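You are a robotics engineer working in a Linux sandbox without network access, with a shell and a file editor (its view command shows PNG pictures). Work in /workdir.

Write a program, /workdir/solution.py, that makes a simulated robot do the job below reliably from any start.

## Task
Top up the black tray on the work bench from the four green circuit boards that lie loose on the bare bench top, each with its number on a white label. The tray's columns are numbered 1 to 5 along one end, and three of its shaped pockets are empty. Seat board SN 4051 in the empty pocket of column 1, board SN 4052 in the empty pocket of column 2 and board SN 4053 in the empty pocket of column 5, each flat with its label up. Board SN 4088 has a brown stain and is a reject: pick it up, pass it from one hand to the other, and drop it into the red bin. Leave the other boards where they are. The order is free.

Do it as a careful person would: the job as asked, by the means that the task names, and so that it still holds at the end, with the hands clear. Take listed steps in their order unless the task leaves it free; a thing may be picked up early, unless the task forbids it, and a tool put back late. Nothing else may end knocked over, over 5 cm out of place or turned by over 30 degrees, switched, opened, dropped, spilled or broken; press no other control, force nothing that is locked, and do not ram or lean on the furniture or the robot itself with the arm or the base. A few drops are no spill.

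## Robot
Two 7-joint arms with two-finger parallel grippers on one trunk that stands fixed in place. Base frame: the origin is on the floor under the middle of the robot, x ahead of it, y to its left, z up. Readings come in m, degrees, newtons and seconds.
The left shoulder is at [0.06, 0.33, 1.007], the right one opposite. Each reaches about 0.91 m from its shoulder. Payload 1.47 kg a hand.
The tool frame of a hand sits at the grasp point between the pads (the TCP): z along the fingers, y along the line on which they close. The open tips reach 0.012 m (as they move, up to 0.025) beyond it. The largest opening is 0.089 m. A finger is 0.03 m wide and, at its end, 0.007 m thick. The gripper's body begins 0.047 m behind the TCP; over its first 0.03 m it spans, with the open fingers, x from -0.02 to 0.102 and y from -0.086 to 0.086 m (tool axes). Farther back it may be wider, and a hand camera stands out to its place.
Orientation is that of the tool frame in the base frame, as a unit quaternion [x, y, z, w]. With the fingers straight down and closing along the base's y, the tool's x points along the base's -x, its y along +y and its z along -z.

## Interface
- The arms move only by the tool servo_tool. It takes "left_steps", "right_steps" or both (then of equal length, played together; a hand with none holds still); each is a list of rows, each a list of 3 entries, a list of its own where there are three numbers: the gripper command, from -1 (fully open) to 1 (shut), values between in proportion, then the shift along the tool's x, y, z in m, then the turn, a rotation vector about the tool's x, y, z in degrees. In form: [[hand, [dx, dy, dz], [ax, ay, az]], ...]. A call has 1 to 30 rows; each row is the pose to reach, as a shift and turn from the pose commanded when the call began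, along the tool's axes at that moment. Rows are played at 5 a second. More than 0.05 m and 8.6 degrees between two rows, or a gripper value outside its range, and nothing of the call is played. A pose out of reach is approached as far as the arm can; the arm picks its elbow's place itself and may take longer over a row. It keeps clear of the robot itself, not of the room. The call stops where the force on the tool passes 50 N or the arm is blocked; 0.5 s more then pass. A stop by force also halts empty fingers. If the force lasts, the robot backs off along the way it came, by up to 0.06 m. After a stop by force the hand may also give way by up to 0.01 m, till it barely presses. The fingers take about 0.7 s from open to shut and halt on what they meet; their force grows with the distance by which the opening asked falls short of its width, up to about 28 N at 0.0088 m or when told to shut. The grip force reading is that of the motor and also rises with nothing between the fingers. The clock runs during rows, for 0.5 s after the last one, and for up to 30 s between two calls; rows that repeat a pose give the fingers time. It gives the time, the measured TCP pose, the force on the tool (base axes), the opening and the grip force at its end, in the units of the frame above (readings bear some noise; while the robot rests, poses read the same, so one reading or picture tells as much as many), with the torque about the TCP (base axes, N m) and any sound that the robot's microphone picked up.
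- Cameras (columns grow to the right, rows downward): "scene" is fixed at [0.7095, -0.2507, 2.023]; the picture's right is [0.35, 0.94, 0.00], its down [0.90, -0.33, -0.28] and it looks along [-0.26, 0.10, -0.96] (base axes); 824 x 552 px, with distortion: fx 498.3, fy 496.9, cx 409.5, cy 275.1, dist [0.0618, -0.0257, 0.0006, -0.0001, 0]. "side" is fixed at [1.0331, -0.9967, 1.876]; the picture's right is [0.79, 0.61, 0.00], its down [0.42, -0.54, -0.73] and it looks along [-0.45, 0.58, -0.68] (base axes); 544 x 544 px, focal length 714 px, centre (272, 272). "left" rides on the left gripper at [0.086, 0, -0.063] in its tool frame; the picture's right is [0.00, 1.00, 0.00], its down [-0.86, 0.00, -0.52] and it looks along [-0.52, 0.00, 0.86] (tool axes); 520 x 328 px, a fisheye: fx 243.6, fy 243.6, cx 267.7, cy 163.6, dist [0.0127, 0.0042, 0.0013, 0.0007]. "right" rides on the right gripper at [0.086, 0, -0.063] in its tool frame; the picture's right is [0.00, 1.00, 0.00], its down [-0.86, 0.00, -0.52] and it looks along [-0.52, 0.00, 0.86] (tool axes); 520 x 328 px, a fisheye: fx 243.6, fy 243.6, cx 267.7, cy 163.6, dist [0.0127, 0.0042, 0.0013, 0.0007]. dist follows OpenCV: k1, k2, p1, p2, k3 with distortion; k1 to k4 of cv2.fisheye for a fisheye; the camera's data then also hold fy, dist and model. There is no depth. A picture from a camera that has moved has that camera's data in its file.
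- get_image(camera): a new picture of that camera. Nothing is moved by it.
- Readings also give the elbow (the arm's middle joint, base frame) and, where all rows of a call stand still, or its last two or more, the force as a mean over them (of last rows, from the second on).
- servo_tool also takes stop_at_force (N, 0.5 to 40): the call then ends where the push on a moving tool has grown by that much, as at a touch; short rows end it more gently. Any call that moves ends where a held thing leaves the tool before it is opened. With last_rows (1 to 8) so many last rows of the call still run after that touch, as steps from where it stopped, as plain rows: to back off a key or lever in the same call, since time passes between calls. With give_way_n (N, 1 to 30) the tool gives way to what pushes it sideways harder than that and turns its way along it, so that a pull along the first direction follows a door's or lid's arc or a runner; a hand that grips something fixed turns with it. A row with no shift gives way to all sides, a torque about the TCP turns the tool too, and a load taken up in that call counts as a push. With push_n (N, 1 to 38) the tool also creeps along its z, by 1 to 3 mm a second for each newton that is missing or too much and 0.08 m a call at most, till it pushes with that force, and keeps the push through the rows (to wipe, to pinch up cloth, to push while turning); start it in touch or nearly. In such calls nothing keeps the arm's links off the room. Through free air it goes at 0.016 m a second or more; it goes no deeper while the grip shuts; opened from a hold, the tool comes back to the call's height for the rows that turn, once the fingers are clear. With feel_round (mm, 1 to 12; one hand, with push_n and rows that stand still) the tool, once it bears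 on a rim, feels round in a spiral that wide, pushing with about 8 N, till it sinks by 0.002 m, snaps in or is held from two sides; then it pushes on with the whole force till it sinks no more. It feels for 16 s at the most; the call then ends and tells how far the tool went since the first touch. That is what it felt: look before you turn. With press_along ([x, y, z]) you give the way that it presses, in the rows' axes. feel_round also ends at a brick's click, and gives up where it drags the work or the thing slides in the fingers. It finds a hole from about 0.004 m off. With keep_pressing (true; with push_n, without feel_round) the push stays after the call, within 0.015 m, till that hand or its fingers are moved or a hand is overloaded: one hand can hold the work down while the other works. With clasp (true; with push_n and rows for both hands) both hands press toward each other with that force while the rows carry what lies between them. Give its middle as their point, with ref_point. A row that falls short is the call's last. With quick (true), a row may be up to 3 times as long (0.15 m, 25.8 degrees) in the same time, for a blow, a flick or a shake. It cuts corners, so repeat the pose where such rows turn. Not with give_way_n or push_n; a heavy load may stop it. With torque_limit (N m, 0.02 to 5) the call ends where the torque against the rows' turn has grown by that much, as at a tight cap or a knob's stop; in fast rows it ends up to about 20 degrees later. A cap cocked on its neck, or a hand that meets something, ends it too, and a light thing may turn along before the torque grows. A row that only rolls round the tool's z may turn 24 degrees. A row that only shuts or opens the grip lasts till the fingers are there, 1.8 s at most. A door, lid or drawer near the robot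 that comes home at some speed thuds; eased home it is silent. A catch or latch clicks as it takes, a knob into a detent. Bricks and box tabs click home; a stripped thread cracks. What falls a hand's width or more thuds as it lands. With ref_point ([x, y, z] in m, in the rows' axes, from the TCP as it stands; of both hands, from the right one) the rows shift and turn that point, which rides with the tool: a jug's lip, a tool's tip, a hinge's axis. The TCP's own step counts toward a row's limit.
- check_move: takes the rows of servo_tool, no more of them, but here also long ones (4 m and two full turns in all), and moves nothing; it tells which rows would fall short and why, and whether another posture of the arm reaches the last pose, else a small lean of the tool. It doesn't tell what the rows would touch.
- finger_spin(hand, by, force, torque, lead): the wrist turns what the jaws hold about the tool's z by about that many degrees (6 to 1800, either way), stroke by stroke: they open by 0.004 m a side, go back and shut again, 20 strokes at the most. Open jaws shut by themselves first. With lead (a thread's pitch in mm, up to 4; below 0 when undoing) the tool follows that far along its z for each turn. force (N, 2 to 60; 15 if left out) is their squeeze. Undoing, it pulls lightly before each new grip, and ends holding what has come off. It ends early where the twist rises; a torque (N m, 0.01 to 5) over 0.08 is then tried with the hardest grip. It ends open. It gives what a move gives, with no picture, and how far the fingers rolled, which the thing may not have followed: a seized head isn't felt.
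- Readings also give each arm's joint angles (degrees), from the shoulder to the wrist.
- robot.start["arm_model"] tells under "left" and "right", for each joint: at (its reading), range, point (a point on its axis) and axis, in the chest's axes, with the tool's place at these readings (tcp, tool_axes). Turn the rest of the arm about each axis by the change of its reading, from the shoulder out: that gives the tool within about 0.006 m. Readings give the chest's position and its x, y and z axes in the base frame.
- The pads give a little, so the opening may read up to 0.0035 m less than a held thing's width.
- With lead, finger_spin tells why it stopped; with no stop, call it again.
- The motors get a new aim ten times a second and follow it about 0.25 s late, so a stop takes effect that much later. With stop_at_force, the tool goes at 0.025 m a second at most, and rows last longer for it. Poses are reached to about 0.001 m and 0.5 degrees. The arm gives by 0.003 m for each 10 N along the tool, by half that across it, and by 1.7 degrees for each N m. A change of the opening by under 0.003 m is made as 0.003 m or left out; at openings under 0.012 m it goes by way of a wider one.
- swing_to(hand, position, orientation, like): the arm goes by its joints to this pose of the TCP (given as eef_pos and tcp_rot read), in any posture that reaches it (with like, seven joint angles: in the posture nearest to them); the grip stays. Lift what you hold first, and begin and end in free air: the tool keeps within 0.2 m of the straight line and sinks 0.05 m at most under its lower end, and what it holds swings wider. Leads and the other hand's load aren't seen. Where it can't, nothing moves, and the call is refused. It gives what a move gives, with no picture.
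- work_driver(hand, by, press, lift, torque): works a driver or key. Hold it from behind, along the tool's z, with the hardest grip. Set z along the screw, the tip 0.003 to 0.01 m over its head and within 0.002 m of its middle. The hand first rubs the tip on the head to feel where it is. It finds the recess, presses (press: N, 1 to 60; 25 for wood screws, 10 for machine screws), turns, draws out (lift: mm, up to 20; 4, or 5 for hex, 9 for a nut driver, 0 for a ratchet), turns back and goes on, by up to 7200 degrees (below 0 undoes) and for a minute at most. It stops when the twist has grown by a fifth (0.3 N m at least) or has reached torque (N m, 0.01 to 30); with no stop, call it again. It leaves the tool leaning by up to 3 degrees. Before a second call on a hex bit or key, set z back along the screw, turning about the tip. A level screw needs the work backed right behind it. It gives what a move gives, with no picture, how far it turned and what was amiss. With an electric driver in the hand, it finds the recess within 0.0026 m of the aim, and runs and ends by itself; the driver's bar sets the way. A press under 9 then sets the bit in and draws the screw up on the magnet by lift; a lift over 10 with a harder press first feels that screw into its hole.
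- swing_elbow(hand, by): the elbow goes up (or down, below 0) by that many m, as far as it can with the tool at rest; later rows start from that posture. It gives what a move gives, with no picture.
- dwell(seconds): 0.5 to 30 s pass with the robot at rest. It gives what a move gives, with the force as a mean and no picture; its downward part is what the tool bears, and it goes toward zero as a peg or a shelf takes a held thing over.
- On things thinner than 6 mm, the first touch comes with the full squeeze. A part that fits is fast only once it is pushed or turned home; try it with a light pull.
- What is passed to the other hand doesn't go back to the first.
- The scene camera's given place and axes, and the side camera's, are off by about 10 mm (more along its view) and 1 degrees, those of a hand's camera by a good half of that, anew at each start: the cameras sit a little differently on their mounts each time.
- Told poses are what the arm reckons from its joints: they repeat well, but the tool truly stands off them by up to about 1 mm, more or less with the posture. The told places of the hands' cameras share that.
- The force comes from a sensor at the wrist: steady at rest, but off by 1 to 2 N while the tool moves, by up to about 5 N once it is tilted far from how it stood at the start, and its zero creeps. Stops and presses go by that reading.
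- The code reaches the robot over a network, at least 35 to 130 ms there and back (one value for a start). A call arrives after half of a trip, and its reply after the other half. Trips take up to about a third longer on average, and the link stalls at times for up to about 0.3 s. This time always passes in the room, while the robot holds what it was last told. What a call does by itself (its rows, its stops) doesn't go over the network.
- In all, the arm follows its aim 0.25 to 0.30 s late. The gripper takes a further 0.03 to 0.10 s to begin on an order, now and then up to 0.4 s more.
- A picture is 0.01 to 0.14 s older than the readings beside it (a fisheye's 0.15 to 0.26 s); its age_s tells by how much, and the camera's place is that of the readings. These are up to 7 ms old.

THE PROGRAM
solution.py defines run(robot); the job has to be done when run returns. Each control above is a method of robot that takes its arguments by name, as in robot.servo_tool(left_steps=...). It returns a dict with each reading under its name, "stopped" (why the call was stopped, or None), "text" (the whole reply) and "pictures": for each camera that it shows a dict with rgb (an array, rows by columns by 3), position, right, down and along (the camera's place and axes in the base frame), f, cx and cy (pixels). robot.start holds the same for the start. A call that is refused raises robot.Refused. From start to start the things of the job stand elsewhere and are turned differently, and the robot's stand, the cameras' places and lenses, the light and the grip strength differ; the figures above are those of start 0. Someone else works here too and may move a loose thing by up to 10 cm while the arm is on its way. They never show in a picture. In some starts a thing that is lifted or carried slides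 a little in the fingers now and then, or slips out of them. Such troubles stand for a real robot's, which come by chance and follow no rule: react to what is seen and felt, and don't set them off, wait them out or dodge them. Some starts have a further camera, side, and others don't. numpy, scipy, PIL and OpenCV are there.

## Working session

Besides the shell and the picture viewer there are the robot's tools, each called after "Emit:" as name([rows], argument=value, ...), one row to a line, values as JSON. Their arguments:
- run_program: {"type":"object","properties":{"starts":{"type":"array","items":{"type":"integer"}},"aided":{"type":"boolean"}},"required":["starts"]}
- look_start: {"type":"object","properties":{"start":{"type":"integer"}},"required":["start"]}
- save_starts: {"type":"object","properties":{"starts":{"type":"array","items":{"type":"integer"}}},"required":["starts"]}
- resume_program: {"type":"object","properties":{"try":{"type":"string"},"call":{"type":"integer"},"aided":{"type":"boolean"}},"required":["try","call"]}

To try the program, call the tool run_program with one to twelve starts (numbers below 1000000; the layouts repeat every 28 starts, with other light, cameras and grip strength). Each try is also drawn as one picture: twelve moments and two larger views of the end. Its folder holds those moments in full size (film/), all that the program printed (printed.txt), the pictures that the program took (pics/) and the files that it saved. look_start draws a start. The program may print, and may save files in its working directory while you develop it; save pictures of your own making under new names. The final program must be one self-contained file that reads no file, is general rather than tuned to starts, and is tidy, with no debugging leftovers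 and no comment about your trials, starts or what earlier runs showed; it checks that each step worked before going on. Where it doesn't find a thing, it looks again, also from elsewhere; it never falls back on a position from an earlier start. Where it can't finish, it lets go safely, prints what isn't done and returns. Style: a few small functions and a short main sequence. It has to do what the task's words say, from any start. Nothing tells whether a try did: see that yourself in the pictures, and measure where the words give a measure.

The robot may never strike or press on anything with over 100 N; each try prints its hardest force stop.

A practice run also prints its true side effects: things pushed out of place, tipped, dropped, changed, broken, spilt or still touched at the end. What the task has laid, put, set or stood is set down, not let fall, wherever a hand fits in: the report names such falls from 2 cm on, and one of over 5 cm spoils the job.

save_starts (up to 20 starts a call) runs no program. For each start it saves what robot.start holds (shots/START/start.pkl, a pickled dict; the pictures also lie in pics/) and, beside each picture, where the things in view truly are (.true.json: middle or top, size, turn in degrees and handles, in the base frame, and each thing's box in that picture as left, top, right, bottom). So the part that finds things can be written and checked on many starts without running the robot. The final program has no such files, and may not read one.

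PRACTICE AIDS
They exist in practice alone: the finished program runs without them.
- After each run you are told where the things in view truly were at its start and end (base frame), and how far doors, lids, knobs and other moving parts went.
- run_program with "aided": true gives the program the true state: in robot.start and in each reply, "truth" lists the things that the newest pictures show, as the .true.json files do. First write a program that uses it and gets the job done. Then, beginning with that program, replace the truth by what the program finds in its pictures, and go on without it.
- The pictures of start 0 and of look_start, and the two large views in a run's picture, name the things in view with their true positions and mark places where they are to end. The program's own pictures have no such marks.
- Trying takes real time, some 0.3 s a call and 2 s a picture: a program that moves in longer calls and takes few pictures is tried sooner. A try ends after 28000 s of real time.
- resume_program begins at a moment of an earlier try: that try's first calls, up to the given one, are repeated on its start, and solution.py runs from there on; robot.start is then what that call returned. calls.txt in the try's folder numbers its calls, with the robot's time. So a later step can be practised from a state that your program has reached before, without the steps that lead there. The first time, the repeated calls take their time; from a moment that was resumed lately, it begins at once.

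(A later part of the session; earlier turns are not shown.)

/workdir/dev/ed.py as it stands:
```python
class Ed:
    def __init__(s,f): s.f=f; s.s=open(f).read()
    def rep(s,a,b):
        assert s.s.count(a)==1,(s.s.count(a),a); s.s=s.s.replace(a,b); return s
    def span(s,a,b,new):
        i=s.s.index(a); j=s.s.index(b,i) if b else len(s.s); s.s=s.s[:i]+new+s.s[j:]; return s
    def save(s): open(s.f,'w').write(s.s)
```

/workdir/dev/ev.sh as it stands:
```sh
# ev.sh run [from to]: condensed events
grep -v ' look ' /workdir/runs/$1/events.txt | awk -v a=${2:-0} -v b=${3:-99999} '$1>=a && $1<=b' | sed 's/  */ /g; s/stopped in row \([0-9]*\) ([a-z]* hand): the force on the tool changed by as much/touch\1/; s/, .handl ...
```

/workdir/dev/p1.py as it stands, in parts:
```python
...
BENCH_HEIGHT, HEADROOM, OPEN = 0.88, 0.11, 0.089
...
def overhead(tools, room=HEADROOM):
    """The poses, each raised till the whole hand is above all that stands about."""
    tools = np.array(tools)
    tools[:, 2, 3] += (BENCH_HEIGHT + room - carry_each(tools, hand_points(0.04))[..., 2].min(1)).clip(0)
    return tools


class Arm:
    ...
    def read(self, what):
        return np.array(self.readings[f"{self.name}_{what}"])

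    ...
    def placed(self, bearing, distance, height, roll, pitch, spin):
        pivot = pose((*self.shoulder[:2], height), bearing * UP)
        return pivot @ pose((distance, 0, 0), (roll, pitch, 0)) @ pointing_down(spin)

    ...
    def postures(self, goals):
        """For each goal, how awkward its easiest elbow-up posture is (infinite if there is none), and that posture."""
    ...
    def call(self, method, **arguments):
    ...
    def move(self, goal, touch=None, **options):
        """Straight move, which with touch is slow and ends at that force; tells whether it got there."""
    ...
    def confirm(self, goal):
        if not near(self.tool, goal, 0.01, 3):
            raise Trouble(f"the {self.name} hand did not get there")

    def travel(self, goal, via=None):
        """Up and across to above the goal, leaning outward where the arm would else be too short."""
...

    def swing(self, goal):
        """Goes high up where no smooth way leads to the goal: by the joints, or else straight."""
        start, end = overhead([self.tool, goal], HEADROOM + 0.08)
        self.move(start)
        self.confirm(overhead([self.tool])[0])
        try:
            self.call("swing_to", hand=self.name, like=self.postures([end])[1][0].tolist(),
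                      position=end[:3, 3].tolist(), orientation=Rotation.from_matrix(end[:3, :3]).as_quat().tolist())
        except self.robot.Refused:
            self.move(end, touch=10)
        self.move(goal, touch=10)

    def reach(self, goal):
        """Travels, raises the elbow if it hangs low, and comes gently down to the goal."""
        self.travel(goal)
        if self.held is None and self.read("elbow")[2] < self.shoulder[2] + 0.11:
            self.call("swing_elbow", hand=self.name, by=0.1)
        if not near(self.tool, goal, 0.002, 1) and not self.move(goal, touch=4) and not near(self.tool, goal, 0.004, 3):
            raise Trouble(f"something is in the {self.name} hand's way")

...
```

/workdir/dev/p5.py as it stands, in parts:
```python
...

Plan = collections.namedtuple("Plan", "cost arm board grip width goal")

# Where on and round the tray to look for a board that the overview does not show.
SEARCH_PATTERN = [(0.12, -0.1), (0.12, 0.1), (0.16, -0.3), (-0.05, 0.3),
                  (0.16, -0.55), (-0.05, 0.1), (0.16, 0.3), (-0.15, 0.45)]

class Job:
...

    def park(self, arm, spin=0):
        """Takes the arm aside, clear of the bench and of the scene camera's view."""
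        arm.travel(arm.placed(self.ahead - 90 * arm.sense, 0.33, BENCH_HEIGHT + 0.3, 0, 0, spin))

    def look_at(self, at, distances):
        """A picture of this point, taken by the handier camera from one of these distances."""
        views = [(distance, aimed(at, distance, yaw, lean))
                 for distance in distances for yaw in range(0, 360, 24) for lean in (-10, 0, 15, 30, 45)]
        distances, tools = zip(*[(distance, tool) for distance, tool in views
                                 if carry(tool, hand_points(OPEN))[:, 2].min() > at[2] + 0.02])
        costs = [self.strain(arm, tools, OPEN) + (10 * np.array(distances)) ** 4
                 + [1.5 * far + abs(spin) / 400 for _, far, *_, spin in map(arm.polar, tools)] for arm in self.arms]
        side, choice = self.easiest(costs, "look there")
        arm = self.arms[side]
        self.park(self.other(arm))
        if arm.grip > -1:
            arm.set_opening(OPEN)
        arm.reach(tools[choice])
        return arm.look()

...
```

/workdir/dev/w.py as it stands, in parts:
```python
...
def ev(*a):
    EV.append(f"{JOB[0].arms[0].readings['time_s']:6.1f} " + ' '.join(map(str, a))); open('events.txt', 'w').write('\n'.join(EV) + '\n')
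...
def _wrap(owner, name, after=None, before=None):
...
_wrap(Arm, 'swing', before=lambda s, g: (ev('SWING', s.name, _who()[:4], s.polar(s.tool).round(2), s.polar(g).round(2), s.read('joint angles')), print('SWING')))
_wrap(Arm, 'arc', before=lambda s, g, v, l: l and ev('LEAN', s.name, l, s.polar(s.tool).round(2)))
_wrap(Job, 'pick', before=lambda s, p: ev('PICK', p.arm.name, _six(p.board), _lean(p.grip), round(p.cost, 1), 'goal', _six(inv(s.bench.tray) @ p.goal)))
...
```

```bash
cd /workdir && python - <<'E'
import sys; sys.path.insert(0,'dev')
from ed import Ed
e=Ed('dev/p1.py')
e.span('    def swing(self, goal):','    def reach(self','''    def swing_to(self, goal, like):
        """Goes by the joints, into the posture nearest to this one; tells whether the robot agreed to."""
        try:
            self.call("swing_to", hand=self.name, like=like.tolist(), position=goal[:3, 3].tolist(),
                      orientation=Rotation.from_matrix(goal[:3, :3]).as_quat().tolist())
            return True
        except self.robot.Refused:
            return False

    def swing(self, goal):
        """Goes high up where no smooth way leads to the goal: by the joints, or else straight."""
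        start, end = overhead([self.tool, goal], HEADROOM + 0.08)
        self.move(start)
        self.confirm(overhead([self.tool])[0])
        if not self.swing_to(end, self.postures([end])[1][0]):
            self.move(end, touch=10)
        self.move(goal, touch=10)

''')
e.save()
e=Ed('dev/p5.py')
e.span('    def park(self','    def look_at(self','''    def park(self, arm, spin=0):
        """Takes the arm aside, clear of the bench and of the scene camera's view, and undoes its elbow's drift."""
        arm.travel(arm.placed(self.ahead - 90 * arm.sense, 0.33, BENCH_HEIGHT + 0.3, 0, 0, spin))
        posture = PARKED_POSTURE + arm.sense * np.array([self.ahead, 0, 0, 0, 0, 0, -spin])
        if abs(arm.read("joint angles")[0] - posture[0]) > 24:
            arm.swing_to(arm.tool, posture)

''')
e.rep('''Plan = collections.namedtuple("Plan", "cost arm board grip width goal")
''','''Plan = collections.namedtuple("Plan", "cost arm board grip width goal")

# Joint angles of a parked arm from which it comes back over the bench with its elbow up.
PARKED_POSTURE = np.array([-30, -35, -37, 104, -21, 104, 24])
''')
e.save()
e=Ed('dev/w.py')
e.rep('''_wrap(Arm, 'arc',''','''_wrap(Arm, 'swing_to', lambda o, s, g, l: ev('posture', s.name, o, s.read('joint angles').round()), lambda s, g, l: ev('posture from', s.read('joint angles').round()))
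_wrap(Arm, 'arc',''')
e.save()
E
sh dev/mk.sh; tail -12 solution.py
```

```text
1259 final.py
    np.set_printoptions(suppress=True, linewidth=200)
    try: _run(_Robot(robot))
    finally: pickle.dump(LOG, open('log.pkl', 'wb'))
FORCE_SWING = False
if FORCE_SWING:
    def _cm(s, **k):
        out = s.r.check_move(**k)
        return {**out, 'text': 'no'} if 'convey' in _who()[:3] else out
    def _sw(s, **k):
        if len(JOB[0].todo) % 2: raise s.r.Refused('forced')
        return s.r.swing_to(**k)
    _Robot.check_move, _Robot.swing_to = _cm, _sw
```

Emit:
run_program(starts=[319,323,325,326,327,328,329,330,331,332,333,334])

```text
start 319: the program ran to its end; ended at 494 s after 266 calls; force stops 0; side effects: none; picture: runs/027_start319/film.png
truly, at the start (base frame, m): circuit board middle [0.468, 0.197, 0.887], turned -17.0 degrees; rework bin middle [0.627, -0.484, 0.91], turned -6.0 degrees; circuit board middle [0.653, 0.389, 0.887], turned -46.0 degrees; station tray pocket B1 top [0.66, 0.031, 0.911], turned -90.0 degrees; circuit board middle [0.645, 0.217, 0.887], turned 110.0 degrees; station tray pocket B2 top [0.66, -0.042, 0.911], turned -90.0 degrees; circuit board middle [0.792, -0.395, 0.887], turned 72.0 degrees; station tray pocket A5 top [0.548, -0.263, 0.911], turned -90.0 degrees; circuit board middle [0.548, 0.032, 0.918], turned -90.0 degrees; circuit board middle [0.548, -0.042, 0.918], turned -91.0 degrees; circuit board middle [0.548, -0.116, 0.918], turned -91.0 degrees; circuit board middle [0.548, -0.189, 0.918], turned -90.0 degrees; tester power switch middle [0.747, 0.16, 0.966], turned to 0.0 degrees (shut 0.0, open 90.0); circuit board middle [0.66, -0.117, 0.918], turned -90.0 degrees; circuit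 board middle [0.66, -0.189, 0.918], turned -90.0 degrees
truly, at the end (base frame, m): circuit board middle [0.598, -0.486, 0.891], turned -92.0 degrees; rework bin middle [0.627, -0.484, 0.91], turned -6.0 degrees; circuit board middle [0.661, 0.031, 0.918], turned -90.0 degrees; station tray pocket B1 top [0.66, 0.031, 0.911], turned -90.0 degrees; circuit board middle [0.661, -0.043, 0.918], turned -90.0 degrees; station tray pocket B2 top [0.66, -0.042, 0.911], turned -90.0 degrees; circuit board middle [0.547, -0.263, 0.918], turned -90.0 degrees; station tray pocket A5 top [0.548, -0.263, 0.911], turned -90.0 degrees
truly, parts that move: tester power switch turns from 0 (shut) to 90 (open) degrees: 0 at the start, 0 to 0 on the way, 0 at the end; green start button slides from 0 (shut) to 4 (open) mm: -0 at the start, -0 to -0 on the way, -0 at the end; white near button slides from 0 (shut) to 4 (open) mm: -0 at the start, -0 to -0 on the way, -0 at the end; black far button slides from 0 (shut) to 4 (open) mm: -0 at the start, -0 to -0 on the way, -0 at the end; drive switch turns from 0 (shut) to 90 (open) degrees: 0 at the start, 0 to 0 on the way, 0 at the end; clamp switch turns from 0 (shut) to 90 (open) degrees: 0 at the start, 0 to 0 on the way, 0 at the end; red stop button slides from 0 (shut) to 7 (open) mm: 0 at the start, 0 to 0 on the way, 0 at the end; test probes slides from 0 (shut) to 3 (open) mm: -0 at the start, -0 to -0 on the way, -0 at the end
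Setback: the board is not where it was expected
done 4053 166
done 4088 273
done 4052 359
done 4051 484

start 323: the program ran to its end; ended at 521 s after 286 calls; force stops 0; side effects: none; picture: runs/027_start323/film.png
truly, at the start (base frame, m): circuit board middle [0.539, 0.313, 0.887], turned 122.0 degrees; rework bin middle [0.46, -0.521, 0.91], turned 180.0 degrees; circuit board middle [0.574, 0.184, 0.887], turned 30.0 degrees; station tray pocket B1 top [0.61, -0.077, 0.911], turned -90.0 degrees; circuit board middle [0.426, 0.06, 0.887], turned -74.0 degrees; station tray pocket B2 top [0.61, -0.151, 0.911], turned -90.0 degrees; circuit board middle [0.674, -0.585, 0.887], turned -137.0 degrees; station tray pocket A5 top [0.498, -0.371, 0.911], turned -90.0 degrees; circuit board middle [0.498, -0.297, 0.918], turned -90.0 degrees; circuit board middle [0.498, -0.224, 0.918], turned -91.0 degrees; circuit board middle [0.498, -0.077, 0.918], turned -90.0 degrees; circuit board middle [0.497, -0.15, 0.918], turned -91.0 degrees; circuit board middle [0.61, -0.297, 0.918], turned -90.0 degrees; circuit board middle [0.61, -0.371, 0.918], turned -89.0 degrees; circuit board middle [0.61, -0.225, 0.918], turned -90.0 degrees; station tray middle [0.66, -0.224, 0.917], turned -90.0 degrees
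truly, at the end (base frame, m): circuit board middle [0.432, -0.521, 0.891], turned -86.0 degrees; rework bin middle [0.459, -0.521, 0.91], turned 180.0 degrees; circuit board middle [0.611, -0.078, 0.918], turned -90.0 degrees; station tray pocket B1 top [0.61, -0.077, 0.911], turned -90.0 degrees; circuit board middle [0.61, -0.149, 0.918], turned -91.0 degrees; station tray pocket B2 top [0.61, -0.151, 0.911], turned -90.0 degrees; circuit board middle [0.499, -0.371, 0.918], turned -90.0 degrees; station tray pocket A5 top [0.498, -0.371, 0.911], turned -90.0 degrees
truly, parts that move: green start button slides from 0 (shut) to 4 (open) mm: -0 at the start, -0 to -0 on the way, -0 at the end; white near button slides from 0 (shut) to 4 (open) mm: -0 at the start, -0 to -0 on the way, -0 at the end; black far button slides from 0 (shut) to 4 (open) mm: -0 at the start, -0 to -0 on the way, -0 at the end; drive switch turns from 0 (shut) to 90 (open) degrees: 0 at the start, 0 to 0 on the way, 0 at the end; clamp switch turns from 0 (shut) to 90 (open) degrees: 0 at the start, 0 to 0 on the way, 0 at the end; tester power switch turns from 0 (shut) to 90 (open) degrees: 0 at the start, 0 to 0 on the way, 0 at the end; red air valve turns from 0 (shut) to 90 (open) degrees: 0 at the start, 0 to 0 on the way, 0 at the end; test probes slides from 0 (shut) to 3 (open) mm: -0 at the start, -0 to -0 on the way, -0 at the end
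done 4052 128
done 4053 185
done 4051 267
Setback: the board slipped out of the left hand
Setback: the board slipped out of the left hand
done 4088 516

start 325: the program ran to its end; ended at 882 s after 467 calls; force stops 0; side effects: none; picture: runs/027_start325/film.png
truly, at the start (base frame, m): circuit board middle [0.487, 0.512, 0.887], turned -115.0 degrees; rework bin middle [0.508, -0.426, 0.91], turned -61.0 degrees; circuit board middle [0.544, 0.361, 0.887], turned -106.0 degrees; station tray pocket B1 top [0.61, 0.072, 0.911], turned -90.0 degrees; circuit board middle [0.597, 0.203, 0.887], turned 151.0 degrees; station tray pocket B2 top [0.61, -0.002, 0.911], turned -90.0 degrees; circuit board middle [0.671, -0.353, 0.887], turned -105.0 degrees; station tray pocket A5 top [0.498, -0.222, 0.911], turned -90.0 degrees; circuit board middle [0.498, 0.072, 0.918], turned -90.0 degrees; circuit board middle [0.498, -0.148, 0.918], turned -90.0 degrees; circuit board middle [0.498, -0.001, 0.918], turned -91.0 degrees; circuit board middle [0.498, -0.075, 0.918], turned -91.0 degrees; circuit board middle [0.61, -0.148, 0.918], turned -90.0 degrees; circuit board middle [0.61, -0.076, 0.918], turned -90.0 degrees; circuit board middle [0.61, -0.222, 0.918], turned -89.0 degrees; tester power switch middle [0.697, 0.21, 0.966], turned to 0.0 degrees (shut 0.0, open 90.0)
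truly, at the end (base frame, m): circuit board middle [0.521, -0.449, 0.891], turned 26.0 degrees; rework bin middle [0.508, -0.426, 0.91], turned -61.0 degrees; circuit board middle [0.61, 0.071, 0.918], turned -90.0 degrees; station tray pocket B1 top [0.61, 0.072, 0.911], turned -90.0 degrees; circuit board middle [0.611, -0.002, 0.918], turned -90.0 degrees; station tray pocket B2 top [0.61, -0.002, 0.911], turned -90.0 degrees; circuit board middle [0.498, -0.221, 0.918], turned -90.0 degrees; station tray pocket A5 top [0.498, -0.222, 0.911], turned -90.0 degrees
truly, parts that move: tester power switch turns from 0 (shut) to 90 (open) degrees: 0 at the start, 0 to 0 on the way, 0 at the end; green start button slides from 0 (shut) to 4 (open) mm: -0 at the start, -0 to -0 on the way, -0 at the end; white near button slides from 0 (shut) to 4 (open) mm: -0 at the start, -0 to -0 on the way, -0 at the end; drive switch turns from 0 (shut) to 90 (open) degrees: 0 at the start, 0 to 0 on the way, 0 at the end; black far button slides from 0 (shut) to 4 (open) mm: -0 at the start, -0 to -0 on the way, -0 at the end; clamp switch turns from 0 (shut) to 90 (open) degrees: 0 at the start, 0 to 0 on the way, 0 at the end; red stop button slides from 0 (shut) to 7 (open) mm: 0 at the start, 0 to 0 on the way, 0 at the end; yellow read button slides from 0 (shut) to 4 (open) mm: -0 at the start, -0 to -0 on the way, -0 at the end
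Setback: the board is not where it was expected
Setback: the board slipped out of the right hand
Setback: the board is not where it was expected
done 4052 268
Setback: the board is not where it was expected
Setback: the board is not where it was expected
done 4053 525
Setback: the board slipped out of the left hand
Setback: the board slipped out of the left hand
done 4051 769
done 4088 877

start 326: the program ran to its end; ended at 368 s after 203 calls; force stops 0; side effects: none; picture: runs/027_start326/film.png
truly, at the start (base frame, m): circuit board middle [0.505, 0.478, 0.887], turned 80.0 degrees; rework bin middle [0.51, -0.437, 0.91], turned 180.0 degrees; circuit board middle [0.605, 0.177, 0.887], turned -176.0 degrees; station tray pocket B1 top [0.66, 0.01, 0.911], turned -90.0 degrees; circuit board middle [0.499, 0.339, 0.887], turned -159.0 degrees; station tray pocket B2 top [0.66, -0.064, 0.911], turned -90.0 degrees; circuit board middle [0.744, -0.462, 0.887], turned 2.0 degrees; station tray pocket A5 top [0.548, -0.284, 0.911], turned -90.0 degrees; circuit board middle [0.548, -0.21, 0.918], turned -90.0 degrees; circuit board middle [0.548, -0.137, 0.918], turned -91.0 degrees; circuit board middle [0.548, -0.063, 0.918], turned -91.0 degrees; circuit board middle [0.548, 0.01, 0.918], turned -90.0 degrees; circuit board middle [0.66, -0.21, 0.918], turned -90.0 degrees; circuit board middle [0.66, -0.138, 0.918], turned -90.0 degrees; circuit board middle [0.66, -0.284, 0.918], turned -89.0 degrees
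truly, at the end (base frame, m): circuit board middle [0.485, -0.429, 0.891], turned -96.0 degrees; rework bin middle [0.51, -0.437, 0.91], turned 180.0 degrees; circuit board middle [0.662, 0.01, 0.918], turned -90.0 degrees; station tray pocket B1 top [0.66, 0.01, 0.911], turned -90.0 degrees; circuit board middle [0.661, -0.064, 0.918], turned -90.0 degrees; station tray pocket B2 top [0.66, -0.064, 0.911], turned -90.0 degrees; circuit board middle [0.548, -0.284, 0.918], turned -90.0 degrees; station tray pocket A5 top [0.548, -0.284, 0.911], turned -90.0 degrees
truly, parts that move: green start button slides from 0 (shut) to 4 (open) mm: -0 at the start, -0 to -0 on the way, -0 at the end; white near button slides from 0 (shut) to 4 (open) mm: -0 at the start, -0 to -0 on the way, -0 at the end; black far button slides from 0 (shut) to 4 (open) mm: -0 at the start, -0 to -0 on the way, -0 at the end; red stop button slides from 0 (shut) to 7 (open) mm: 0 at the start, 0 to 0 on the way, 0 at the end; drive switch turns from 0 (shut) to 90 (open) degrees: 0 at the start, 0 to 0 on the way, 0 at the end; clamp switch turns from 0 (shut) to 90 (open) degrees: 0 at the start, 0 to 0 on the way, 0 at the end; tester power switch turns from 0 (shut) to 90 (open) degrees: 0 at the start, 0 to 0 on the way, 0 at the end; test probes slides from 0 (shut) to 3 (open) mm: -0 at the start, -0 to -0 on the way, -0 at the end
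done 4051 120
done 4053 176
done 4052 262
done 4088 363

start 327: the program ran to its end; ended at 606 s after 330 calls; force stops 0; side effects: none; picture: runs/027_start327/film.png
truly, at the start (base frame, m): circuit board middle [0.513, 0.263, 0.887], turned 82.0 degrees; rework bin middle [0.46, -0.52, 0.91], turned 180.0 degrees; circuit board middle [0.592, 0.093, 0.887], turned -173.0 degrees; station tray pocket B1 top [0.61, -0.073, 0.911], turned -90.0 degrees; circuit board middle [0.476, 0.093, 0.887], turned -164.0 degrees; station tray pocket B2 top [0.61, -0.147, 0.911], turned -90.0 degrees; circuit board middle [0.776, -0.597, 0.887], turned 87.0 degrees; station tray pocket A5 top [0.498, -0.367, 0.911], turned -90.0 degrees; circuit board middle [0.498, -0.073, 0.918], turned -90.0 degrees; circuit board middle [0.497, -0.146, 0.918], turned -91.0 degrees; circuit board middle [0.498, -0.22, 0.918], turned -91.0 degrees; circuit board middle [0.498, -0.293, 0.918], turned -90.0 degrees; tester power switch middle [0.697, 0.16, 0.966], turned to 0.0 degrees (shut 0.0, open 90.0); circuit board middle [0.61, -0.221, 0.918], turned -90.0 degrees; circuit board middle [0.61, -0.293, 0.918], turned -90.0 degrees; circuit board middle [0.722, -0.073, 0.918], turned -90.0 degrees
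truly, at the end (base frame, m): circuit board middle [0.452, -0.521, 0.891], turned 88.0 degrees; rework bin middle [0.46, -0.52, 0.91], turned 180.0 degrees; circuit board middle [0.609, -0.071, 0.918], turned -90.0 degrees; station tray pocket B1 top [0.61, -0.073, 0.911], turned -90.0 degrees; circuit board middle [0.61, -0.149, 0.918], turned -90.0 degrees; station tray pocket B2 top [0.61, -0.147, 0.911], turned -90.0 degrees; circuit board middle [0.499, -0.368, 0.918], turned -90.0 degrees; station tray pocket A5 top [0.498, -0.367, 0.911], turned -90.0 degrees
truly, parts that move: tester power switch turns from 0 (shut) to 90 (open) degrees: 0 at the start, 0 to 0 on the way, 0 at the end; green start button slides from 0 (shut) to 4 (open) mm: -0 at the start, -0 to -0 on the way, -0 at the end; white near button slides from 0 (shut) to 4 (open) mm: -0 at the start, -0 to -0 on the way, -0 at the end; black far button slides from 0 (shut) to 4 (open) mm: -0 at the start, -0 to -0 on the way, -0 at the end; drive switch turns from 0 (shut) to 90 (open) degrees: 0 at the start, 0 to 0 on the way, 0 at the end; clamp switch turns from 0 (shut) to 90 (open) degrees: 0 at the start, 0 to 0 on the way, 0 at the end; red stop button slides from 0 (shut) to 7 (open) mm: 0 at the start, 0 to 0 on the way, 0 at the end; test probes slides from 0 (shut) to 3 (open) mm: -0 at the start, -0 to -0 on the way, -0 at the end
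done 4052 108
Setback: the board slipped out of the right hand
done 4051 292
done 4053 379
Setback: the board is not where it was expected
Setback: the red bin is not in view
done 4088 602

start 328: the program ran to its end; ended at 465 s after 264 calls; force stops 0; side effects: none; picture: runs/027_start328/film.png
truly, at the start (base frame, m): circuit board middle [0.147, 0.544, 0.887], turned -47.0 degrees; rework bin middle [0.607, 0.044, 0.91], turned -135.0 degrees; circuit board middle [0.23, 0.644, 0.887], turned 26.0 degrees; station tray pocket B1 top [0.396, 0.465, 0.911], turned -45.0 degrees; circuit board middle [0.165, 0.421, 0.887], turned -24.0 degrees; station tray pocket B2 top [0.448, 0.413, 0.911], turned -45.0 degrees; circuit board middle [0.899, 0.279, 0.887], turned 25.0 degrees; station tray pocket A5 top [0.525, 0.178, 0.911], turned -45.0 degrees; black far button middle [0.724, -0.096, 0.904], slid to -0.0 (shut 0.0, open 0.004); red stop button middle [0.813, -0.17, 0.918], slid to 0.0 (shut 0.0, open 0.007); white near button middle [0.689, -0.061, 0.904], slid to -0.0 (shut 0.0, open 0.004); green start button middle [0.18, 0.803, 0.961], slid to -0.0 (shut 0.0, open 0.004); tester power switch middle [0.309, 0.677, 0.966], turned to 0.0 degrees (shut 0.0, open 90.0); clamp switch middle [0.817, -0.046, 0.909], turned to 0.0 degrees (shut 0.0, open 90.0); drive switch middle [0.764, 0.007, 0.909], turned to 0.0 degrees (shut 0.0, open 90.0)
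truly, at the end (base frame, m): circuit board middle [0.587, 0.03, 0.891], turned -44.0 degrees; rework bin middle [0.607, 0.044, 0.91], turned -135.0 degrees; circuit board middle [0.397, 0.463, 0.918], turned -45.0 degrees; station tray pocket B1 top [0.396, 0.465, 0.911], turned -45.0 degrees; circuit board middle [0.447, 0.415, 0.918], turned -44.0 degrees; station tray pocket B2 top [0.448, 0.413, 0.911], turned -45.0 degrees; circuit board middle [0.525, 0.178, 0.918], turned -45.0 degrees; station tray pocket A5 top [0.525, 0.178, 0.911], turned -45.0 degrees
truly, parts that move: black far button slides from 0 (shut) to 4 (open) mm: -0 at the start, -0 to -0 on the way, -0 at the end; red stop button slides from 0 (shut) to 7 (open) mm: 0 at the start, 0 to 0 on the way, 0 at the end; white near button slides from 0 (shut) to 4 (open) mm: -0 at the start, -0 to -0 on the way, -0 at the end; green start button slides from 0 (shut) to 4 (open) mm: -0 at the start, -0 to -0 on the way, -0 at the end; tester power switch turns from 0 (shut) to 90 (open) degrees: 0 at the start, 0 to 0 on the way, 0 at the end; clamp switch turns from 0 (shut) to 90 (open) degrees: 0 at the start, 0 to 0 on the way, 0 at the end; drive switch turns from 0 (shut) to 90 (open) degrees: 0 at the start, 0 to 0 on the way, 0 at the end; test probes slides from 0 (shut) to 3 (open) mm: -0 at the start, -0 to -0 on the way, -0 at the end
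done 4052 108
Setback: the board slipped out of the left hand
done 4053 222
done 4088 341
done 4051 456

start 329: the program ran to its end; ended at 433 s after 241 calls; force stops 0; side effects: none; picture: runs/027_start329/film.png
truly, at the start (base frame, m): circuit board middle [0.557, 0.587, 0.887], turned -8.0 degrees; rework bin middle [0.523, -0.382, 0.91], turned -138.0 degrees; circuit board middle [0.596, 0.358, 0.887], turned 176.0 degrees; station tray pocket B1 top [0.61, 0.124, 0.911], turned -90.0 degrees; circuit board middle [0.434, 0.264, 0.887], turned 164.0 degrees; station tray pocket B2 top [0.61, 0.051, 0.911], turned -90.0 degrees; circuit board middle [0.774, -0.312, 0.887], turned 129.0 degrees; station tray pocket A5 top [0.498, -0.17, 0.911], turned -90.0 degrees; circuit board middle [0.498, -0.096, 0.918], turned -90.0 degrees; circuit board middle [0.498, -0.023, 0.918], turned -91.0 degrees; circuit board middle [0.498, 0.125, 0.918], turned -90.0 degrees; circuit board middle [0.498, 0.051, 0.918], turned -91.0 degrees; circuit board middle [0.611, -0.169, 0.918], turned -89.0 degrees; circuit board middle [0.61, -0.096, 0.918], turned -90.0 degrees; circuit board middle [0.61, -0.024, 0.918], turned -90.0 degrees; station tray middle [0.66, -0.023, 0.917], turned -90.0 degrees
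truly, at the end (base frame, m): circuit board middle [0.537, -0.363, 0.891], turned 134.0 degrees; rework bin middle [0.523, -0.382, 0.91], turned -139.0 degrees; circuit board middle [0.61, 0.123, 0.918], turned -90.0 degrees; station tray pocket B1 top [0.61, 0.124, 0.911], turned -90.0 degrees; circuit board middle [0.61, 0.05, 0.918], turned -90.0 degrees; station tray pocket B2 top [0.61, 0.051, 0.911], turned -90.0 degrees; circuit board middle [0.497, -0.171, 0.918], turned -90.0 degrees; station tray pocket A5 top [0.498, -0.17, 0.911], turned -90.0 degrees
truly, parts that move: green start button slides from 0 (shut) to 4 (open) mm: -0 at the start, -0 to -0 on the way, -0 at the end; white near button slides from 0 (shut) to 4 (open) mm: -0 at the start, -0 to -0 on the way, -0 at the end; black far button slides from 0 (shut) to 4 (open) mm: -0 at the start, -0 to -0 on the way, -0 at the end; drive switch turns from 0 (shut) to 90 (open) degrees: 0 at the start, 0 to 0 on the way, 0 at the end; clamp switch turns from 0 (shut) to 90 (open) degrees: 0 at the start, 0 to 0 on the way, 0 at the end; red stop button slides from 0 (shut) to 7 (open) mm: 0 at the start, 0 to 0 on the way, 0 at the end; tester power switch turns from 0 (shut) to 90 (open) degrees: 0 at the start, 0 to 0 on the way, 0 at the end; red air valve turns from 0 (shut) to 90 (open) degrees: 0 at the start, 0 to 0 on the way, 0 at the end
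done 4052 116
Setback: the board slipped out of the right hand
done 4053 247
done 4051 327
done 4088 428

start 330: the program ran to its end; ended at 360 s after 197 calls; force stops 0; side effects: none; picture: runs/027_start330/film.png
truly, at the start (base frame, m): circuit board middle [0.432, 0.337, 0.887], turned 38.0 degrees; rework bin middle [0.479, -0.447, 0.91], turned -1.0 degrees; circuit board middle [0.557, 0.194, 0.887], turned 13.0 degrees; station tray pocket B1 top [0.61, -0.009, 0.911], turned -90.0 degrees; circuit board middle [0.434, 0.142, 0.887], turned -82.0 degrees; station tray pocket B2 top [0.61, -0.083, 0.911], turned -90.0 degrees; circuit board middle [0.78, -0.565, 0.887], turned -40.0 degrees; station tray pocket A5 top [0.498, -0.303, 0.911], turned -90.0 degrees; circuit board middle [0.498, -0.009, 0.918], turned -90.0 degrees; circuit board middle [0.498, -0.082, 0.918], turned -91.0 degrees; circuit board middle [0.498, -0.229, 0.918], turned -90.0 degrees; circuit board middle [0.498, -0.156, 0.918], turned -91.0 degrees; circuit board middle [0.61, -0.229, 0.918], turned -90.0 degrees; circuit board middle [0.61, -0.157, 0.918], turned -90.0 degrees; tester power switch middle [0.697, 0.21, 0.966], turned to 0.0 degrees (shut 0.0, open 90.0); circuit board middle [0.61, -0.303, 0.918], turned -89.0 degrees
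truly, at the end (base frame, m): circuit board middle [0.462, -0.448, 0.891], turned -108.0 degrees; rework bin middle [0.478, -0.447, 0.91], turned -1.0 degrees; circuit board middle [0.61, -0.009, 0.918], turned -91.0 degrees; station tray pocket B1 top [0.61, -0.009, 0.911], turned -90.0 degrees; circuit board middle [0.61, -0.081, 0.918], turned -90.0 degrees; station tray pocket B2 top [0.61, -0.083, 0.911], turned -90.0 degrees; circuit board middle [0.498, -0.303, 0.918], turned -90.0 degrees; station tray pocket A5 top [0.498, -0.303, 0.911], turned -90.0 degrees
truly, parts that move: tester power switch turns from 0 (shut) to 90 (open) degrees: 0 at the start, 0 to 0 on the way, 0 at the end; green start button slides from 0 (shut) to 4 (open) mm: -0 at the start, -0 to -0 on the way, -0 at the end; white near button slides from 0 (shut) to 4 (open) mm: -0 at the start, -0 to -0 on the way, -0 at the end; black far button slides from 0 (shut) to 4 (open) mm: -0 at the start, -0 to -0 on the way, -0 at the end; red stop button slides from 0 (shut) to 7 (open) mm: 0 at the start, 0 to 0 on the way, 0 at the end; drive switch turns from 0 (shut) to 90 (open) degrees: 0 at the start, 0 to 0 on the way, 0 at the end; clamp switch turns from 0 (shut) to 90 (open) degrees: 0 at the start, 0 to 0 on the way, 0 at the end; red air valve turns from 0 (shut) to 90 (open) degrees: 0 at the start, 0 to 0 on the way, 0 at the end
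done 4052 118
done 4051 199
done 4053 255
done 4088 356

start 331: the program ran to its end; ended at 420 s after 234 calls; force stops 0; side effects: none; picture: runs/027_start331/film.png
truly, at the start (base frame, m): circuit board middle [0.47, 0.4, 0.887], turned 122.0 degrees; rework bin middle [0.515, -0.405, 0.91], turned 177.0 degrees; circuit board middle [0.644, 0.266, 0.887], turned -169.0 degrees; station tray pocket B1 top [0.66, 0.071, 0.911], turned -90.0 degrees; circuit board middle [0.54, 0.22, 0.887], turned -110.0 degrees; station tray pocket B2 top [0.66, -0.003, 0.911], turned -90.0 degrees; circuit board middle [0.796, -0.408, 0.887], turned 24.0 degrees; station tray pocket A5 top [0.548, -0.223, 0.911], turned -90.0 degrees; circuit board middle [0.548, -0.149, 0.918], turned -90.0 degrees; circuit board middle [0.548, -0.076, 0.918], turned -91.0 degrees; circuit board middle [0.548, 0.071, 0.918], turned -90.0 degrees; circuit board middle [0.548, -0.002, 0.918], turned -91.0 degrees; circuit board middle [0.66, -0.223, 0.918], turned -89.0 degrees; circuit board middle [0.66, -0.149, 0.918], turned -90.0 degrees; circuit board middle [0.66, -0.077, 0.918], turned -90.0 degrees
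truly, at the end (base frame, m): circuit board middle [0.489, -0.394, 0.891], turned -85.0 degrees; rework bin middle [0.515, -0.405, 0.91], turned 177.0 degrees; circuit board middle [0.662, 0.071, 0.918], turned -90.0 degrees; station tray pocket B1 top [0.66, 0.071, 0.911], turned -90.0 degrees; circuit board middle [0.659, -0.002, 0.918], turned -90.0 degrees; station tray pocket B2 top [0.66, -0.003, 0.911], turned -90.0 degrees; circuit board middle [0.548, -0.224, 0.918], turned -89.0 degrees; station tray pocket A5 top [0.548, -0.223, 0.911], turned -90.0 degrees
truly, parts that move: green start button slides from 0 (shut) to 4 (open) mm: -0 at the start, -0 to -0 on the way, -0 at the end; white near button slides from 0 (shut) to 4 (open) mm: -0 at the start, -0 to -0 on the way, -0 at the end; black far button slides from 0 (shut) to 4 (open) mm: -0 at the start, -0 to -0 on the way, -0 at the end; red stop button slides from 0 (shut) to 7 (open) mm: 0 at the start, 0 to 0 on the way, 0 at the end; drive switch turns from 0 (shut) to 90 (open) degrees: 0 at the start, 0 to 0 on the way, 0 at the end; clamp switch turns from 0 (shut) to 90 (open) degrees: 0 at the start, 0 to 0 on the way, 0 at the end; tester power switch turns from 0 (shut) to 90 (open) degrees: 0 at the start, 0 to 0 on the way, 0 at the end
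done 4052 110
done 4053 167
done 4051 324
done 4088 416

start 332: the program ran to its end; ended at 809 s after 441 calls; force stops 0; side effects: none; picture: runs/027_start332/film.png
truly, at the start (base frame, m): circuit board middle [0.446, 0.47, 0.887], turned 122.0 degrees; rework bin middle [0.445, -0.403, 0.91], turned 24.0 degrees; circuit board middle [0.574, 0.373, 0.887], turned 124.0 degrees; station tray pocket B1 top [0.61, 0.096, 0.914], turned -90.0 degrees; circuit board middle [0.514, 0.214, 0.887], turned 99.0 degrees; station tray pocket B2 top [0.61, 0.023, 0.913], turned -90.0 degrees; circuit board middle [0.739, -0.427, 0.887], turned 110.0 degrees; station tray pocket A5 top [0.498, -0.198, 0.911], turned -90.0 degrees; circuit board middle [0.498, 0.096, 0.92], turned -90.0 degrees; circuit board middle [0.498, 0.023, 0.92], turned -91.0 degrees; circuit board middle [0.498, -0.124, 0.919], turned -90.0 degrees; circuit board middle [0.498, -0.05, 0.919], turned -91.0 degrees; circuit board middle [0.61, -0.123, 0.919], turned -90.0 degrees; circuit board middle [0.61, -0.197, 0.918], turned -89.0 degrees; tester power switch middle [0.697, 0.21, 0.966], turned to 0.0 degrees (shut 0.0, open 90.0); circuit board middle [0.61, -0.051, 0.919], turned -90.0 degrees
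truly, at the end (base frame, m): circuit board middle [0.47, -0.401, 0.891], turned 107.0 degrees; rework bin middle [0.445, -0.403, 0.91], turned 24.0 degrees; circuit board middle [0.61, 0.097, 0.92], turned -90.0 degrees; station tray pocket B1 top [0.61, 0.096, 0.914], turned -90.0 degrees; circuit board middle [0.611, 0.023, 0.92], turned -90.0 degrees; station tray pocket B2 top [0.61, 0.023, 0.913], turned -90.0 degrees; circuit board middle [0.498, -0.196, 0.918], turned -90.0 degrees; station tray pocket A5 top [0.498, -0.198, 0.911], turned -90.0 degrees
truly, parts that move: tester power switch turns from 0 (shut) to 90 (open) degrees: 0 at the start, 0 to 0 on the way, 0 at the end; white near button slides from 0 (shut) to 4 (open) mm: -0 at the start, -0 to -0 on the way, -0 at the end; drive switch turns from 0 (shut) to 90 (open) degrees: 0 at the start, 0 to 0 on the way, 0 at the end; black far button slides from 0 (shut) to 4 (open) mm: -0 at the start, -0 to -0 on the way, -0 at the end; clamp switch turns from 0 (shut) to 90 (open) degrees: 0 at the start, 0 to 0 on the way, 0 at the end; red stop button slides from 0 (shut) to 7 (open) mm: 0 at the start, 0 to 0 on the way, 0 at the end; green start button slides from 0 (shut) to 4 (open) mm: -0 at the start, -0 to -0 on the way, -0 at the end; yellow read button slides from 0 (shut) to 4 (open) mm: -0 at the start, -0 to -0 on the way, -0 at the end
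Setback: the board slipped out of the left hand
Setback: the board slipped out of the left hand
Setback: the board slipped out of the left hand
done 4052 347
Setback: the board slipped out of the right hand
done 4053 472
Setback: the board slipped out of the left hand
done 4051 623
Setback: the board slipped out of the left hand
done 4088 804

start 333: the program ran to its end; ended at 377 s after 210 calls; force stops 0; side effects: none; picture: runs/027_start333/film.png
truly, at the start (base frame, m): circuit board middle [0.632, 0.438, 0.887], turned 11.0 degrees; rework bin middle [0.508, -0.486, 0.91], turned -171.0 degrees; circuit board middle [0.519, 0.171, 0.887], turned -128.0 degrees; station tray pocket B1 top [0.61, 0.041, 0.914], turned -90.0 degrees; circuit board middle [0.417, 0.172, 0.887], turned 1.0 degrees; station tray pocket B2 top [0.61, -0.033, 0.913], turned -90.0 degrees; circuit board middle [0.671, -0.523, 0.887], turned -83.0 degrees; station tray pocket A5 top [0.498, -0.253, 0.911], turned -90.0 degrees; circuit board middle [0.498, -0.179, 0.919], turned -90.0 degrees; circuit board middle [0.498, -0.106, 0.919], turned -91.0 degrees; circuit board middle [0.498, 0.041, 0.92], turned -90.0 degrees; circuit board middle [0.498, -0.033, 0.92], turned -91.0 degrees; circuit board middle [0.61, -0.179, 0.919], turned -90.0 degrees; circuit board middle [0.61, -0.253, 0.918], turned -89.0 degrees; circuit board middle [0.61, -0.107, 0.919], turned -90.0 degrees; tester power switch middle [0.697, 0.16, 0.966], turned to 0.0 degrees (shut 0.0, open 90.0)
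truly, at the end (base frame, m): circuit board middle [0.486, -0.485, 0.891], turned -81.0 degrees; rework bin middle [0.508, -0.486, 0.91], turned -171.0 degrees; circuit board middle [0.609, 0.042, 0.92], turned -89.0 degrees; station tray pocket B1 top [0.61, 0.041, 0.914], turned -90.0 degrees; circuit board middle [0.611, -0.034, 0.92], turned -90.0 degrees; station tray pocket B2 top [0.61, -0.033, 0.913], turned -90.0 degrees; circuit board middle [0.499, -0.254, 0.918], turned -89.0 degrees; station tray pocket A5 top [0.498, -0.253, 0.911], turned -90.0 degrees
truly, parts that move: tester power switch turns from 0 (shut) to 90 (open) degrees: 0 at the start, 0 to 0 on the way, 0 at the end; green start button slides from 0 (shut) to 4 (open) mm: -0 at the start, -0 to -0 on the way, -0 at the end; white near button slides from 0 (shut) to 4 (open) mm: -0 at the start, -0 to -0 on the way, -0 at the end; black far button slides from 0 (shut) to 4 (open) mm: -0 at the start, -0 to -0 on the way, -0 at the end; red stop button slides from 0 (shut) to 7 (open) mm: 0 at the start, 0 to 0 on the way, 0 at the end; drive switch turns from 0 (shut) to 90 (open) degrees: 0 at the start, 0 to 0 on the way, 0 at the end; clamp switch turns from 0 (shut) to 90 (open) degrees: 0 at the start, 0 to 0 on the way, 0 at the end; red air valve turns from 0 (shut) to 90 (open) degrees: 0 at the start, 0 to 0 on the way, 0 at the end
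done 4051 100
done 4052 181
Setback: the board is not where it was expected
done 4053 280
done 4088 373

start 334: the program ran to its end; ended at 341 s after 193 calls; force stops 0; side effects: none; picture: runs/027_start334/film.png
truly, at the start (base frame, m): circuit board middle [0.491, 0.499, 0.887], turned 31.0 degrees; rework bin middle [0.46, -0.399, 0.91], turned 180.0 degrees; circuit board middle [0.563, 0.287, 0.887], turned -167.0 degrees; station tray pocket B1 top [0.61, 0.048, 0.911], turned -90.0 degrees; circuit board middle [0.446, 0.276, 0.887], turned -41.0 degrees; station tray pocket B2 top [0.61, -0.026, 0.911], turned -90.0 degrees; circuit board middle [0.774, -0.467, 0.887], turned 101.0 degrees; station tray pocket A5 top [0.498, -0.246, 0.911], turned -90.0 degrees; circuit board middle [0.498, -0.172, 0.918], turned -90.0 degrees; circuit board middle [0.498, -0.099, 0.918], turned -91.0 degrees; circuit board middle [0.498, -0.025, 0.918], turned -91.0 degrees; circuit board middle [0.498, 0.048, 0.918], turned -90.0 degrees; circuit board middle [0.61, -0.172, 0.918], turned -90.0 degrees; circuit board middle [0.61, -0.1, 0.918], turned -90.0 degrees; circuit board middle [0.61, -0.246, 0.918], turned -89.0 degrees; station tray middle [0.66, -0.099, 0.917], turned -90.0 degrees
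truly, at the end (base frame, m): circuit board middle [0.431, -0.395, 0.891], turned -86.0 degrees; rework bin middle [0.46, -0.399, 0.91], turned 180.0 degrees; circuit board middle [0.611, 0.048, 0.918], turned -90.0 degrees; station tray pocket B1 top [0.61, 0.048, 0.911], turned -90.0 degrees; circuit board middle [0.61, -0.026, 0.918], turned -90.0 degrees; station tray pocket B2 top [0.61, -0.026, 0.911], turned -90.0 degrees; circuit board middle [0.498, -0.247, 0.918], turned -90.0 degrees; station tray pocket A5 top [0.498, -0.246, 0.911], turned -90.0 degrees
truly, parts that move: green start button slides from 0 (shut) to 4 (open) mm: -0 at the start, -0 to -0 on the way, -0 at the end; white near button slides from 0 (shut) to 4 (open) mm: -0 at the start, -0 to -0 on the way, -0 at the end; black far button slides from 0 (shut) to 4 (open) mm: -0 at the start, -0 to -0 on the way, -0 at the end; drive switch turns from 0 (shut) to 90 (open) degrees: 0 at the start, 0 to 0 on the way, 0 at the end; clamp switch turns from 0 (shut) to 90 (open) degrees: 0 at the start, 0 to 0 on the way, 0 at the end; red stop button slides from 0 (shut) to 7 (open) mm: 0 at the start, 0 to 0 on the way, 0 at the end; red air valve turns from 0 (shut) to 90 (open) degrees: 0 at the start, 0 to 0 on the way, 0 at the end; tester power switch turns from 0 (shut) to 90 (open) degrees: 0 at the start, 0 to 0 on the way, 0 at the end
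done 4053 94
done 4052 173
done 4051 245
done 4088 336
```

```bash
cd /workdir; sh dev/ev.sh 027_start325 0 560 | grep -v -E 'align|survey|STOP.*touch' | cut -c1-150; echo; sh dev/ev.sh 027_start327 380 610| cut -c1-170; grep -h -c posture runs/027_*/events.txt | tr '\n' ' '; grep -h -E 'SWING|LEAN|ELBOW|posture.*False' runs/027_*/events.txt | cut -c1-120
```

```text
 51.0 loose [597. 205. 912.] [599.9 203.9 881.3 1.1 -1.9 59.7]
 61.4 TROUBLE the board is not where it was expected ['fit_board', 'identify']
 87.4 loose [ 667. -353. 912.] [ 672.5 -352.7 881.2 1.6 -1.1 164.9]
 103.0 read [1.48 0.9 0. 2.47]
 103.0 IDENT 4053 [ 671.5 -353.4 880.7 1.4 0.1 164.7]
 103.0 PICK right [ 671.5 -353.4 880.7 1.4 0.1 164.7] 90/0 1.3 goal [168. 147. 8. 0. -0. 0.]
 124.4 opening right 0.0168 [-0.1 -0.1 0.6]
 125.6 hold change [ 1.5 -0.3 -0.5 -0.2 -0.2 -0.4] share 0.69
 128.6 TROUBLE the board slipped out of the right hand ['travel', 'convey', 'seat']
 128.6 STOP right ['travel', 'convey', 'seat'] stopped in row 5 (right hand): the held thing left the tool; the comma [-0.7 -0.2 0.7] [ 0.7023 -0.262 
 136.8 posture from [ -1. -51. -42. 101. -36. 116. 42.]
 138.2 posture right True [-31. -34. -36. 104. -20. 104. 23.]
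 157.9 loose [ 666. -264. 912.] None
 161.9 loose [ 601. -376. 912.] [ 628.8 -371.6 893.3 6.5 -179.9 0. ]
 161.9 SLIDE [ 628.8 -371.6 893.3 6.5 -179.9 0. ] [ 660.6 -403.4 893.2 47.9 173.5 0. ]
 169.9 opening right 0.0 [-0.5 0.4 0.3]
 174.3 TROUBLE the board is not where it was expected ['fit_board', 'hover', 'slide', 'make_room']
 211.1 loose [574. 252. 912.] [569.6 252. 881.3 0.2 -0.7 57.2]
 222.0 read [1.22 0. 0.93 2.53]
 222.0 IDENT 4052 [568.8 250.9 880.7 0.5 -0.6 57.3]
 222.0 PICK left [568.8 250.9 880.7 0.5 -0.6 57.3] 0/-10 0.4 goal [ 56. -73.5 8. -0. 0. -0. ]
 236.4 opening left 0.0351 [ 0.4 -0.1 0.2]
 237.6 hold change [ 0.1 -0.8 -0.1 0.3 0.6 1.2] share 0.65
 249.0 hold change [-0.5 -0. 0.3 -0. -0.5 -0. ] share 0.63
 251.1 hold change [-0.2 0.1 -0. -0.3 0.7 -0. ] share 0.67
 268.4 read [0.71 0. 0.45 1.86]
 268.4 SEATED 4052 [-0.2 0.3 0.5 0.6 0.1 -0.1]
 268.4 DONE 4052
 284.7 loose [ 603. -379. 910.] [ 628.3 -370.4 891.7 6.1 -179.8 0.2]
 284.7 SLIDE [ 628.3 -370.4 891.7 6.1 -179.8 0.2] [ 660.1 -402.2 891.4 6.1 -179.9 -0. ]
 294.9 opening right 0.0 [-0.1 0.2 0.5]
 299.5 TROUBLE the board is not where it was expected ['fit_board', 'hover', 'slide', 'make_room']
 308.0 posture from [ 5. -54. -43. 100. -39. 119. 45.]
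 309.5 posture right True [-31. -34. -36. 104. -20. 104. 22.]
 332.1 loose [ 603. -378. 911.] [ 628.7 -371.1 892.2 -6.8 179.7 -0. ]
 332.1 SLIDE [ 628.7 -371.1 892.2 -6.8 179.7 -0. ] [ 660.5 -402.9 891.9 6.8 -179.9 -0. ]
 341.6 opening right 0.0 [-0.4 0. 0.5]
 346.2 TROUBLE the board is not where it was expected ['fit_board', 'hover', 'slide', 'make_room']
 384.8 loose [ 645. -390. 912.] [ 629. -372.1 892.9 -6.3 179.6 0.1]
 384.8 SLIDE [ 629. -372.1 892.9 -6.3 179.6 0.1] [ 660.8 -403.9 893. 6.3 -179.9 -0. ]
 392.6 opening right 0.0 [-0.4 0.1 0.6]
 400.0 STOP right ['slide', 'make_room'] stopped in row 12 (right hand): the force on the tool changed by as mu [-0.8 0.2 1.7] [ 0.621 -0.3675 0.9156]
 403.9 slid True
 411.5 loose [ 661. -404. 912.] [ 660.4 -403.7 892.8 -5.7 179.6 -0. ]
 411.5 SLIDE [ 660.4 -403.7 892.8 -5.7 179.6 -0. ] [ 705.4 -403.7 893. 48.7 173.3 0. ]
 417.4 opening right 0.0 [-0.3 0.2 0.6]
 424.7 STOP right ['slide', 'make_room'] stopped in row 11 (right hand): the force on the tool changed by as mu [-0.5 0.2 1.6] [ 0.6538 -0.4003 0.9168
 428.6 slid True
 436.3 loose [ 705. -404. 912.] [ 704.8 -403.1 893.1 41.2 175.2 0.1]
 436.3 PICK right [ 704.8 -403.1 893.1 41.2 175.2 0.1] -180/-55 2.7 goal [-66.9 356.8 9.9 -18.4 -68.8 -26. ]
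 451.8 opening right 0.0579 [-0.1 -0.2 1.1]
 465.0 STOP right ['turn_over'] stopped in row 13 (right hand): the force on the tool changed by as mu [0.3 0.1 1. ] [ 0.711 -0.4179 0.9497] []
 476.7 loose [ 733. -431. 912.] [ 705.1 -414.7 881. 1.2 -1.3 149.7]
 488.6 read [0.94 0.46 0. 1.82]
 488.6 IDENT 4053 [ 702.7 -416.6 881.1 -0. 0.1 149.5]
 488.6 PICK right [ 702.7 -416.6 881.1 -0. 0.1 149.5] 180/10 2.3 goal [168. 147. 8. 0. 0. 0.]
 503.2 opening right 0.0348 [-0.2 0.4 1.2]
 504.4 hold change [ 0.2 1. 0.8 0.4 1.2 -1. ] share 0.75
 508.7 hold change [ 0.6 -0.2 0.6 -0. -0.3 0. ] share 0.77
 510.8 hold change [-1.4 -0.1 0.4 -0. 0.6 0.2] share 0.79
 525.0 read [0.38 0.12 0. 1.8 ]
 525.0 SEATED 4053 [ 0.4 -0.3 0.2 0.3 -0.7 0. ]
 525.0 DONE 4053
 530.2 loose [ 603. -378. 913.] None
 544.1 loose [544. 360. 913.] [545.9 361.8 880.9 1. -1.3 163.3]
 555.6 read [0. 0.91 0.94 2.37]
 555.6 IDENT 4051 [544.7 360.6 881.1 0.5 -0.4 163.4]
 555.6 PICK left [544.7 360.6 881.1 0.5 -0.4 163.4] 0/-20 1.9 goal [ 56. -147. 8. 0. 0. -0.]

 391.4 loose [509. 262. 912.] [512. 264.7 879.6 1.5 -1.8 -8. ]
 401.3 read [2.58 2.35 2.05 0. ]
 401.3 IDENT 4088 [511.9 262.9 879.1 0.9 -0. -8.4]
 401.3 PICK left [511.9 262.9 879.1 0.9 -0. -8.4] 0/0 1.4 goal [150. 80.2 76.5 42.5 -29.8 103.4]
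 416.4 opening left 0.0352 [0. 0.8 0.9]
 417.7 hold change [ 0.6 -1.2 -0. -0.7 -1.2 0.4] share 0.61
 434.7 hold change [-1.1 -0.9 -3.1 0.4 5.7 -0.6] share 0.58
 441.9 opening right 0.058 [ 2.7 -0.5 0.2]
 453.4 TROUBLE the board is not where it was expected ['fit_board', 'check_hold', 'hand_over']
 457.2 STOP right ['let_go', 'attempt', 'clear_hands'] stopped in row 15 (right hand): the force on the tool changed by as mu [0.3 0.6 0.2] [ 0.5272 -0.3248 0.9705] []
 485.2 survey tray [ 665.3 -219.8 911.9 -0.2 0. 180. ] bin [ 458.3 -513.8 880.9 0. 0. 0. ] boards []
 488.5 loose [ 519. -300. 911.] [ 521.2 -308. 928.4 -1.2 -6.4 -72.3]
 495.7 read [2.5 2.17 1.79 0. ]
 495.7 IDENT 4088 [ 519.8 -308.2 926.6 -1.9 -6. -72.5]
 495.7 PICK right [ 519.8 -308.2 926.6 -1.9 -6. -72.5] 0/0 1.3 goal [ 206.9 294.1 -10.6 0.2 -0. -180. ]
 509.2 opening right 0.0348 [0.1 0.3 0.5]
 510.5 hold change [ 0.2 -0.2 -1.1 -0.7 -0.5 -0.9] share 0.62
 515.8 TROUBLE the red bin is not in view ['spot_bin', 'discard']
 523.1 STOP right ['let_go', 'attempt', 'clear_hands'] stopped in row 12 (right hand): the force on the tool changed by as mu [0.2 0.5 0.6] [ 0.4981 -0.2736 0.9586] []
 551.0 survey tray [ 664.6 -218.9 911.9 0.2 0.1 -179.9] bin [ 457.6 -512.9 880.9 0. 0. 0. ] boards []
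 554.8 loose [ 521. -306. 911.] [ 519.6 -306.6 926.7 -1.6 -0.2 -72.1]
 564.6 read [2.69 2.39 2. 0. ]
 564.6 IDENT 4088 [ 519.4 -306.2 926.9 0.5 -0.8 -72.3]
 564.6 PICK right [ 519.4 -306.2 926.9 0.5 -0.8 -72.3] 90/0 1.6 goal [207.3 293.8 -10.4 -0.2 -0.1 179.9]
 577.5 opening right 0.0173 [0.1 0.6 0.5]
 578.7 hold change [ 0.2 0.3 -0.6 -0.2 0.6 1.1] share 0.62
 601.6 DONE 4088
6 4 4 6 0 8 4 2 0 6 2 2  141.3 LEAN right 8 [ -4.01   0.71   0.94   9.32 -18.63  28.77]
 141.3 LEAN right 16 [ -4.01   0.71   0.94   9.32 -18.63  28.77]
 141.3 LEAN right 24 [ -4.01   0.71   0.94   9.32 -18.63  28.77]
```

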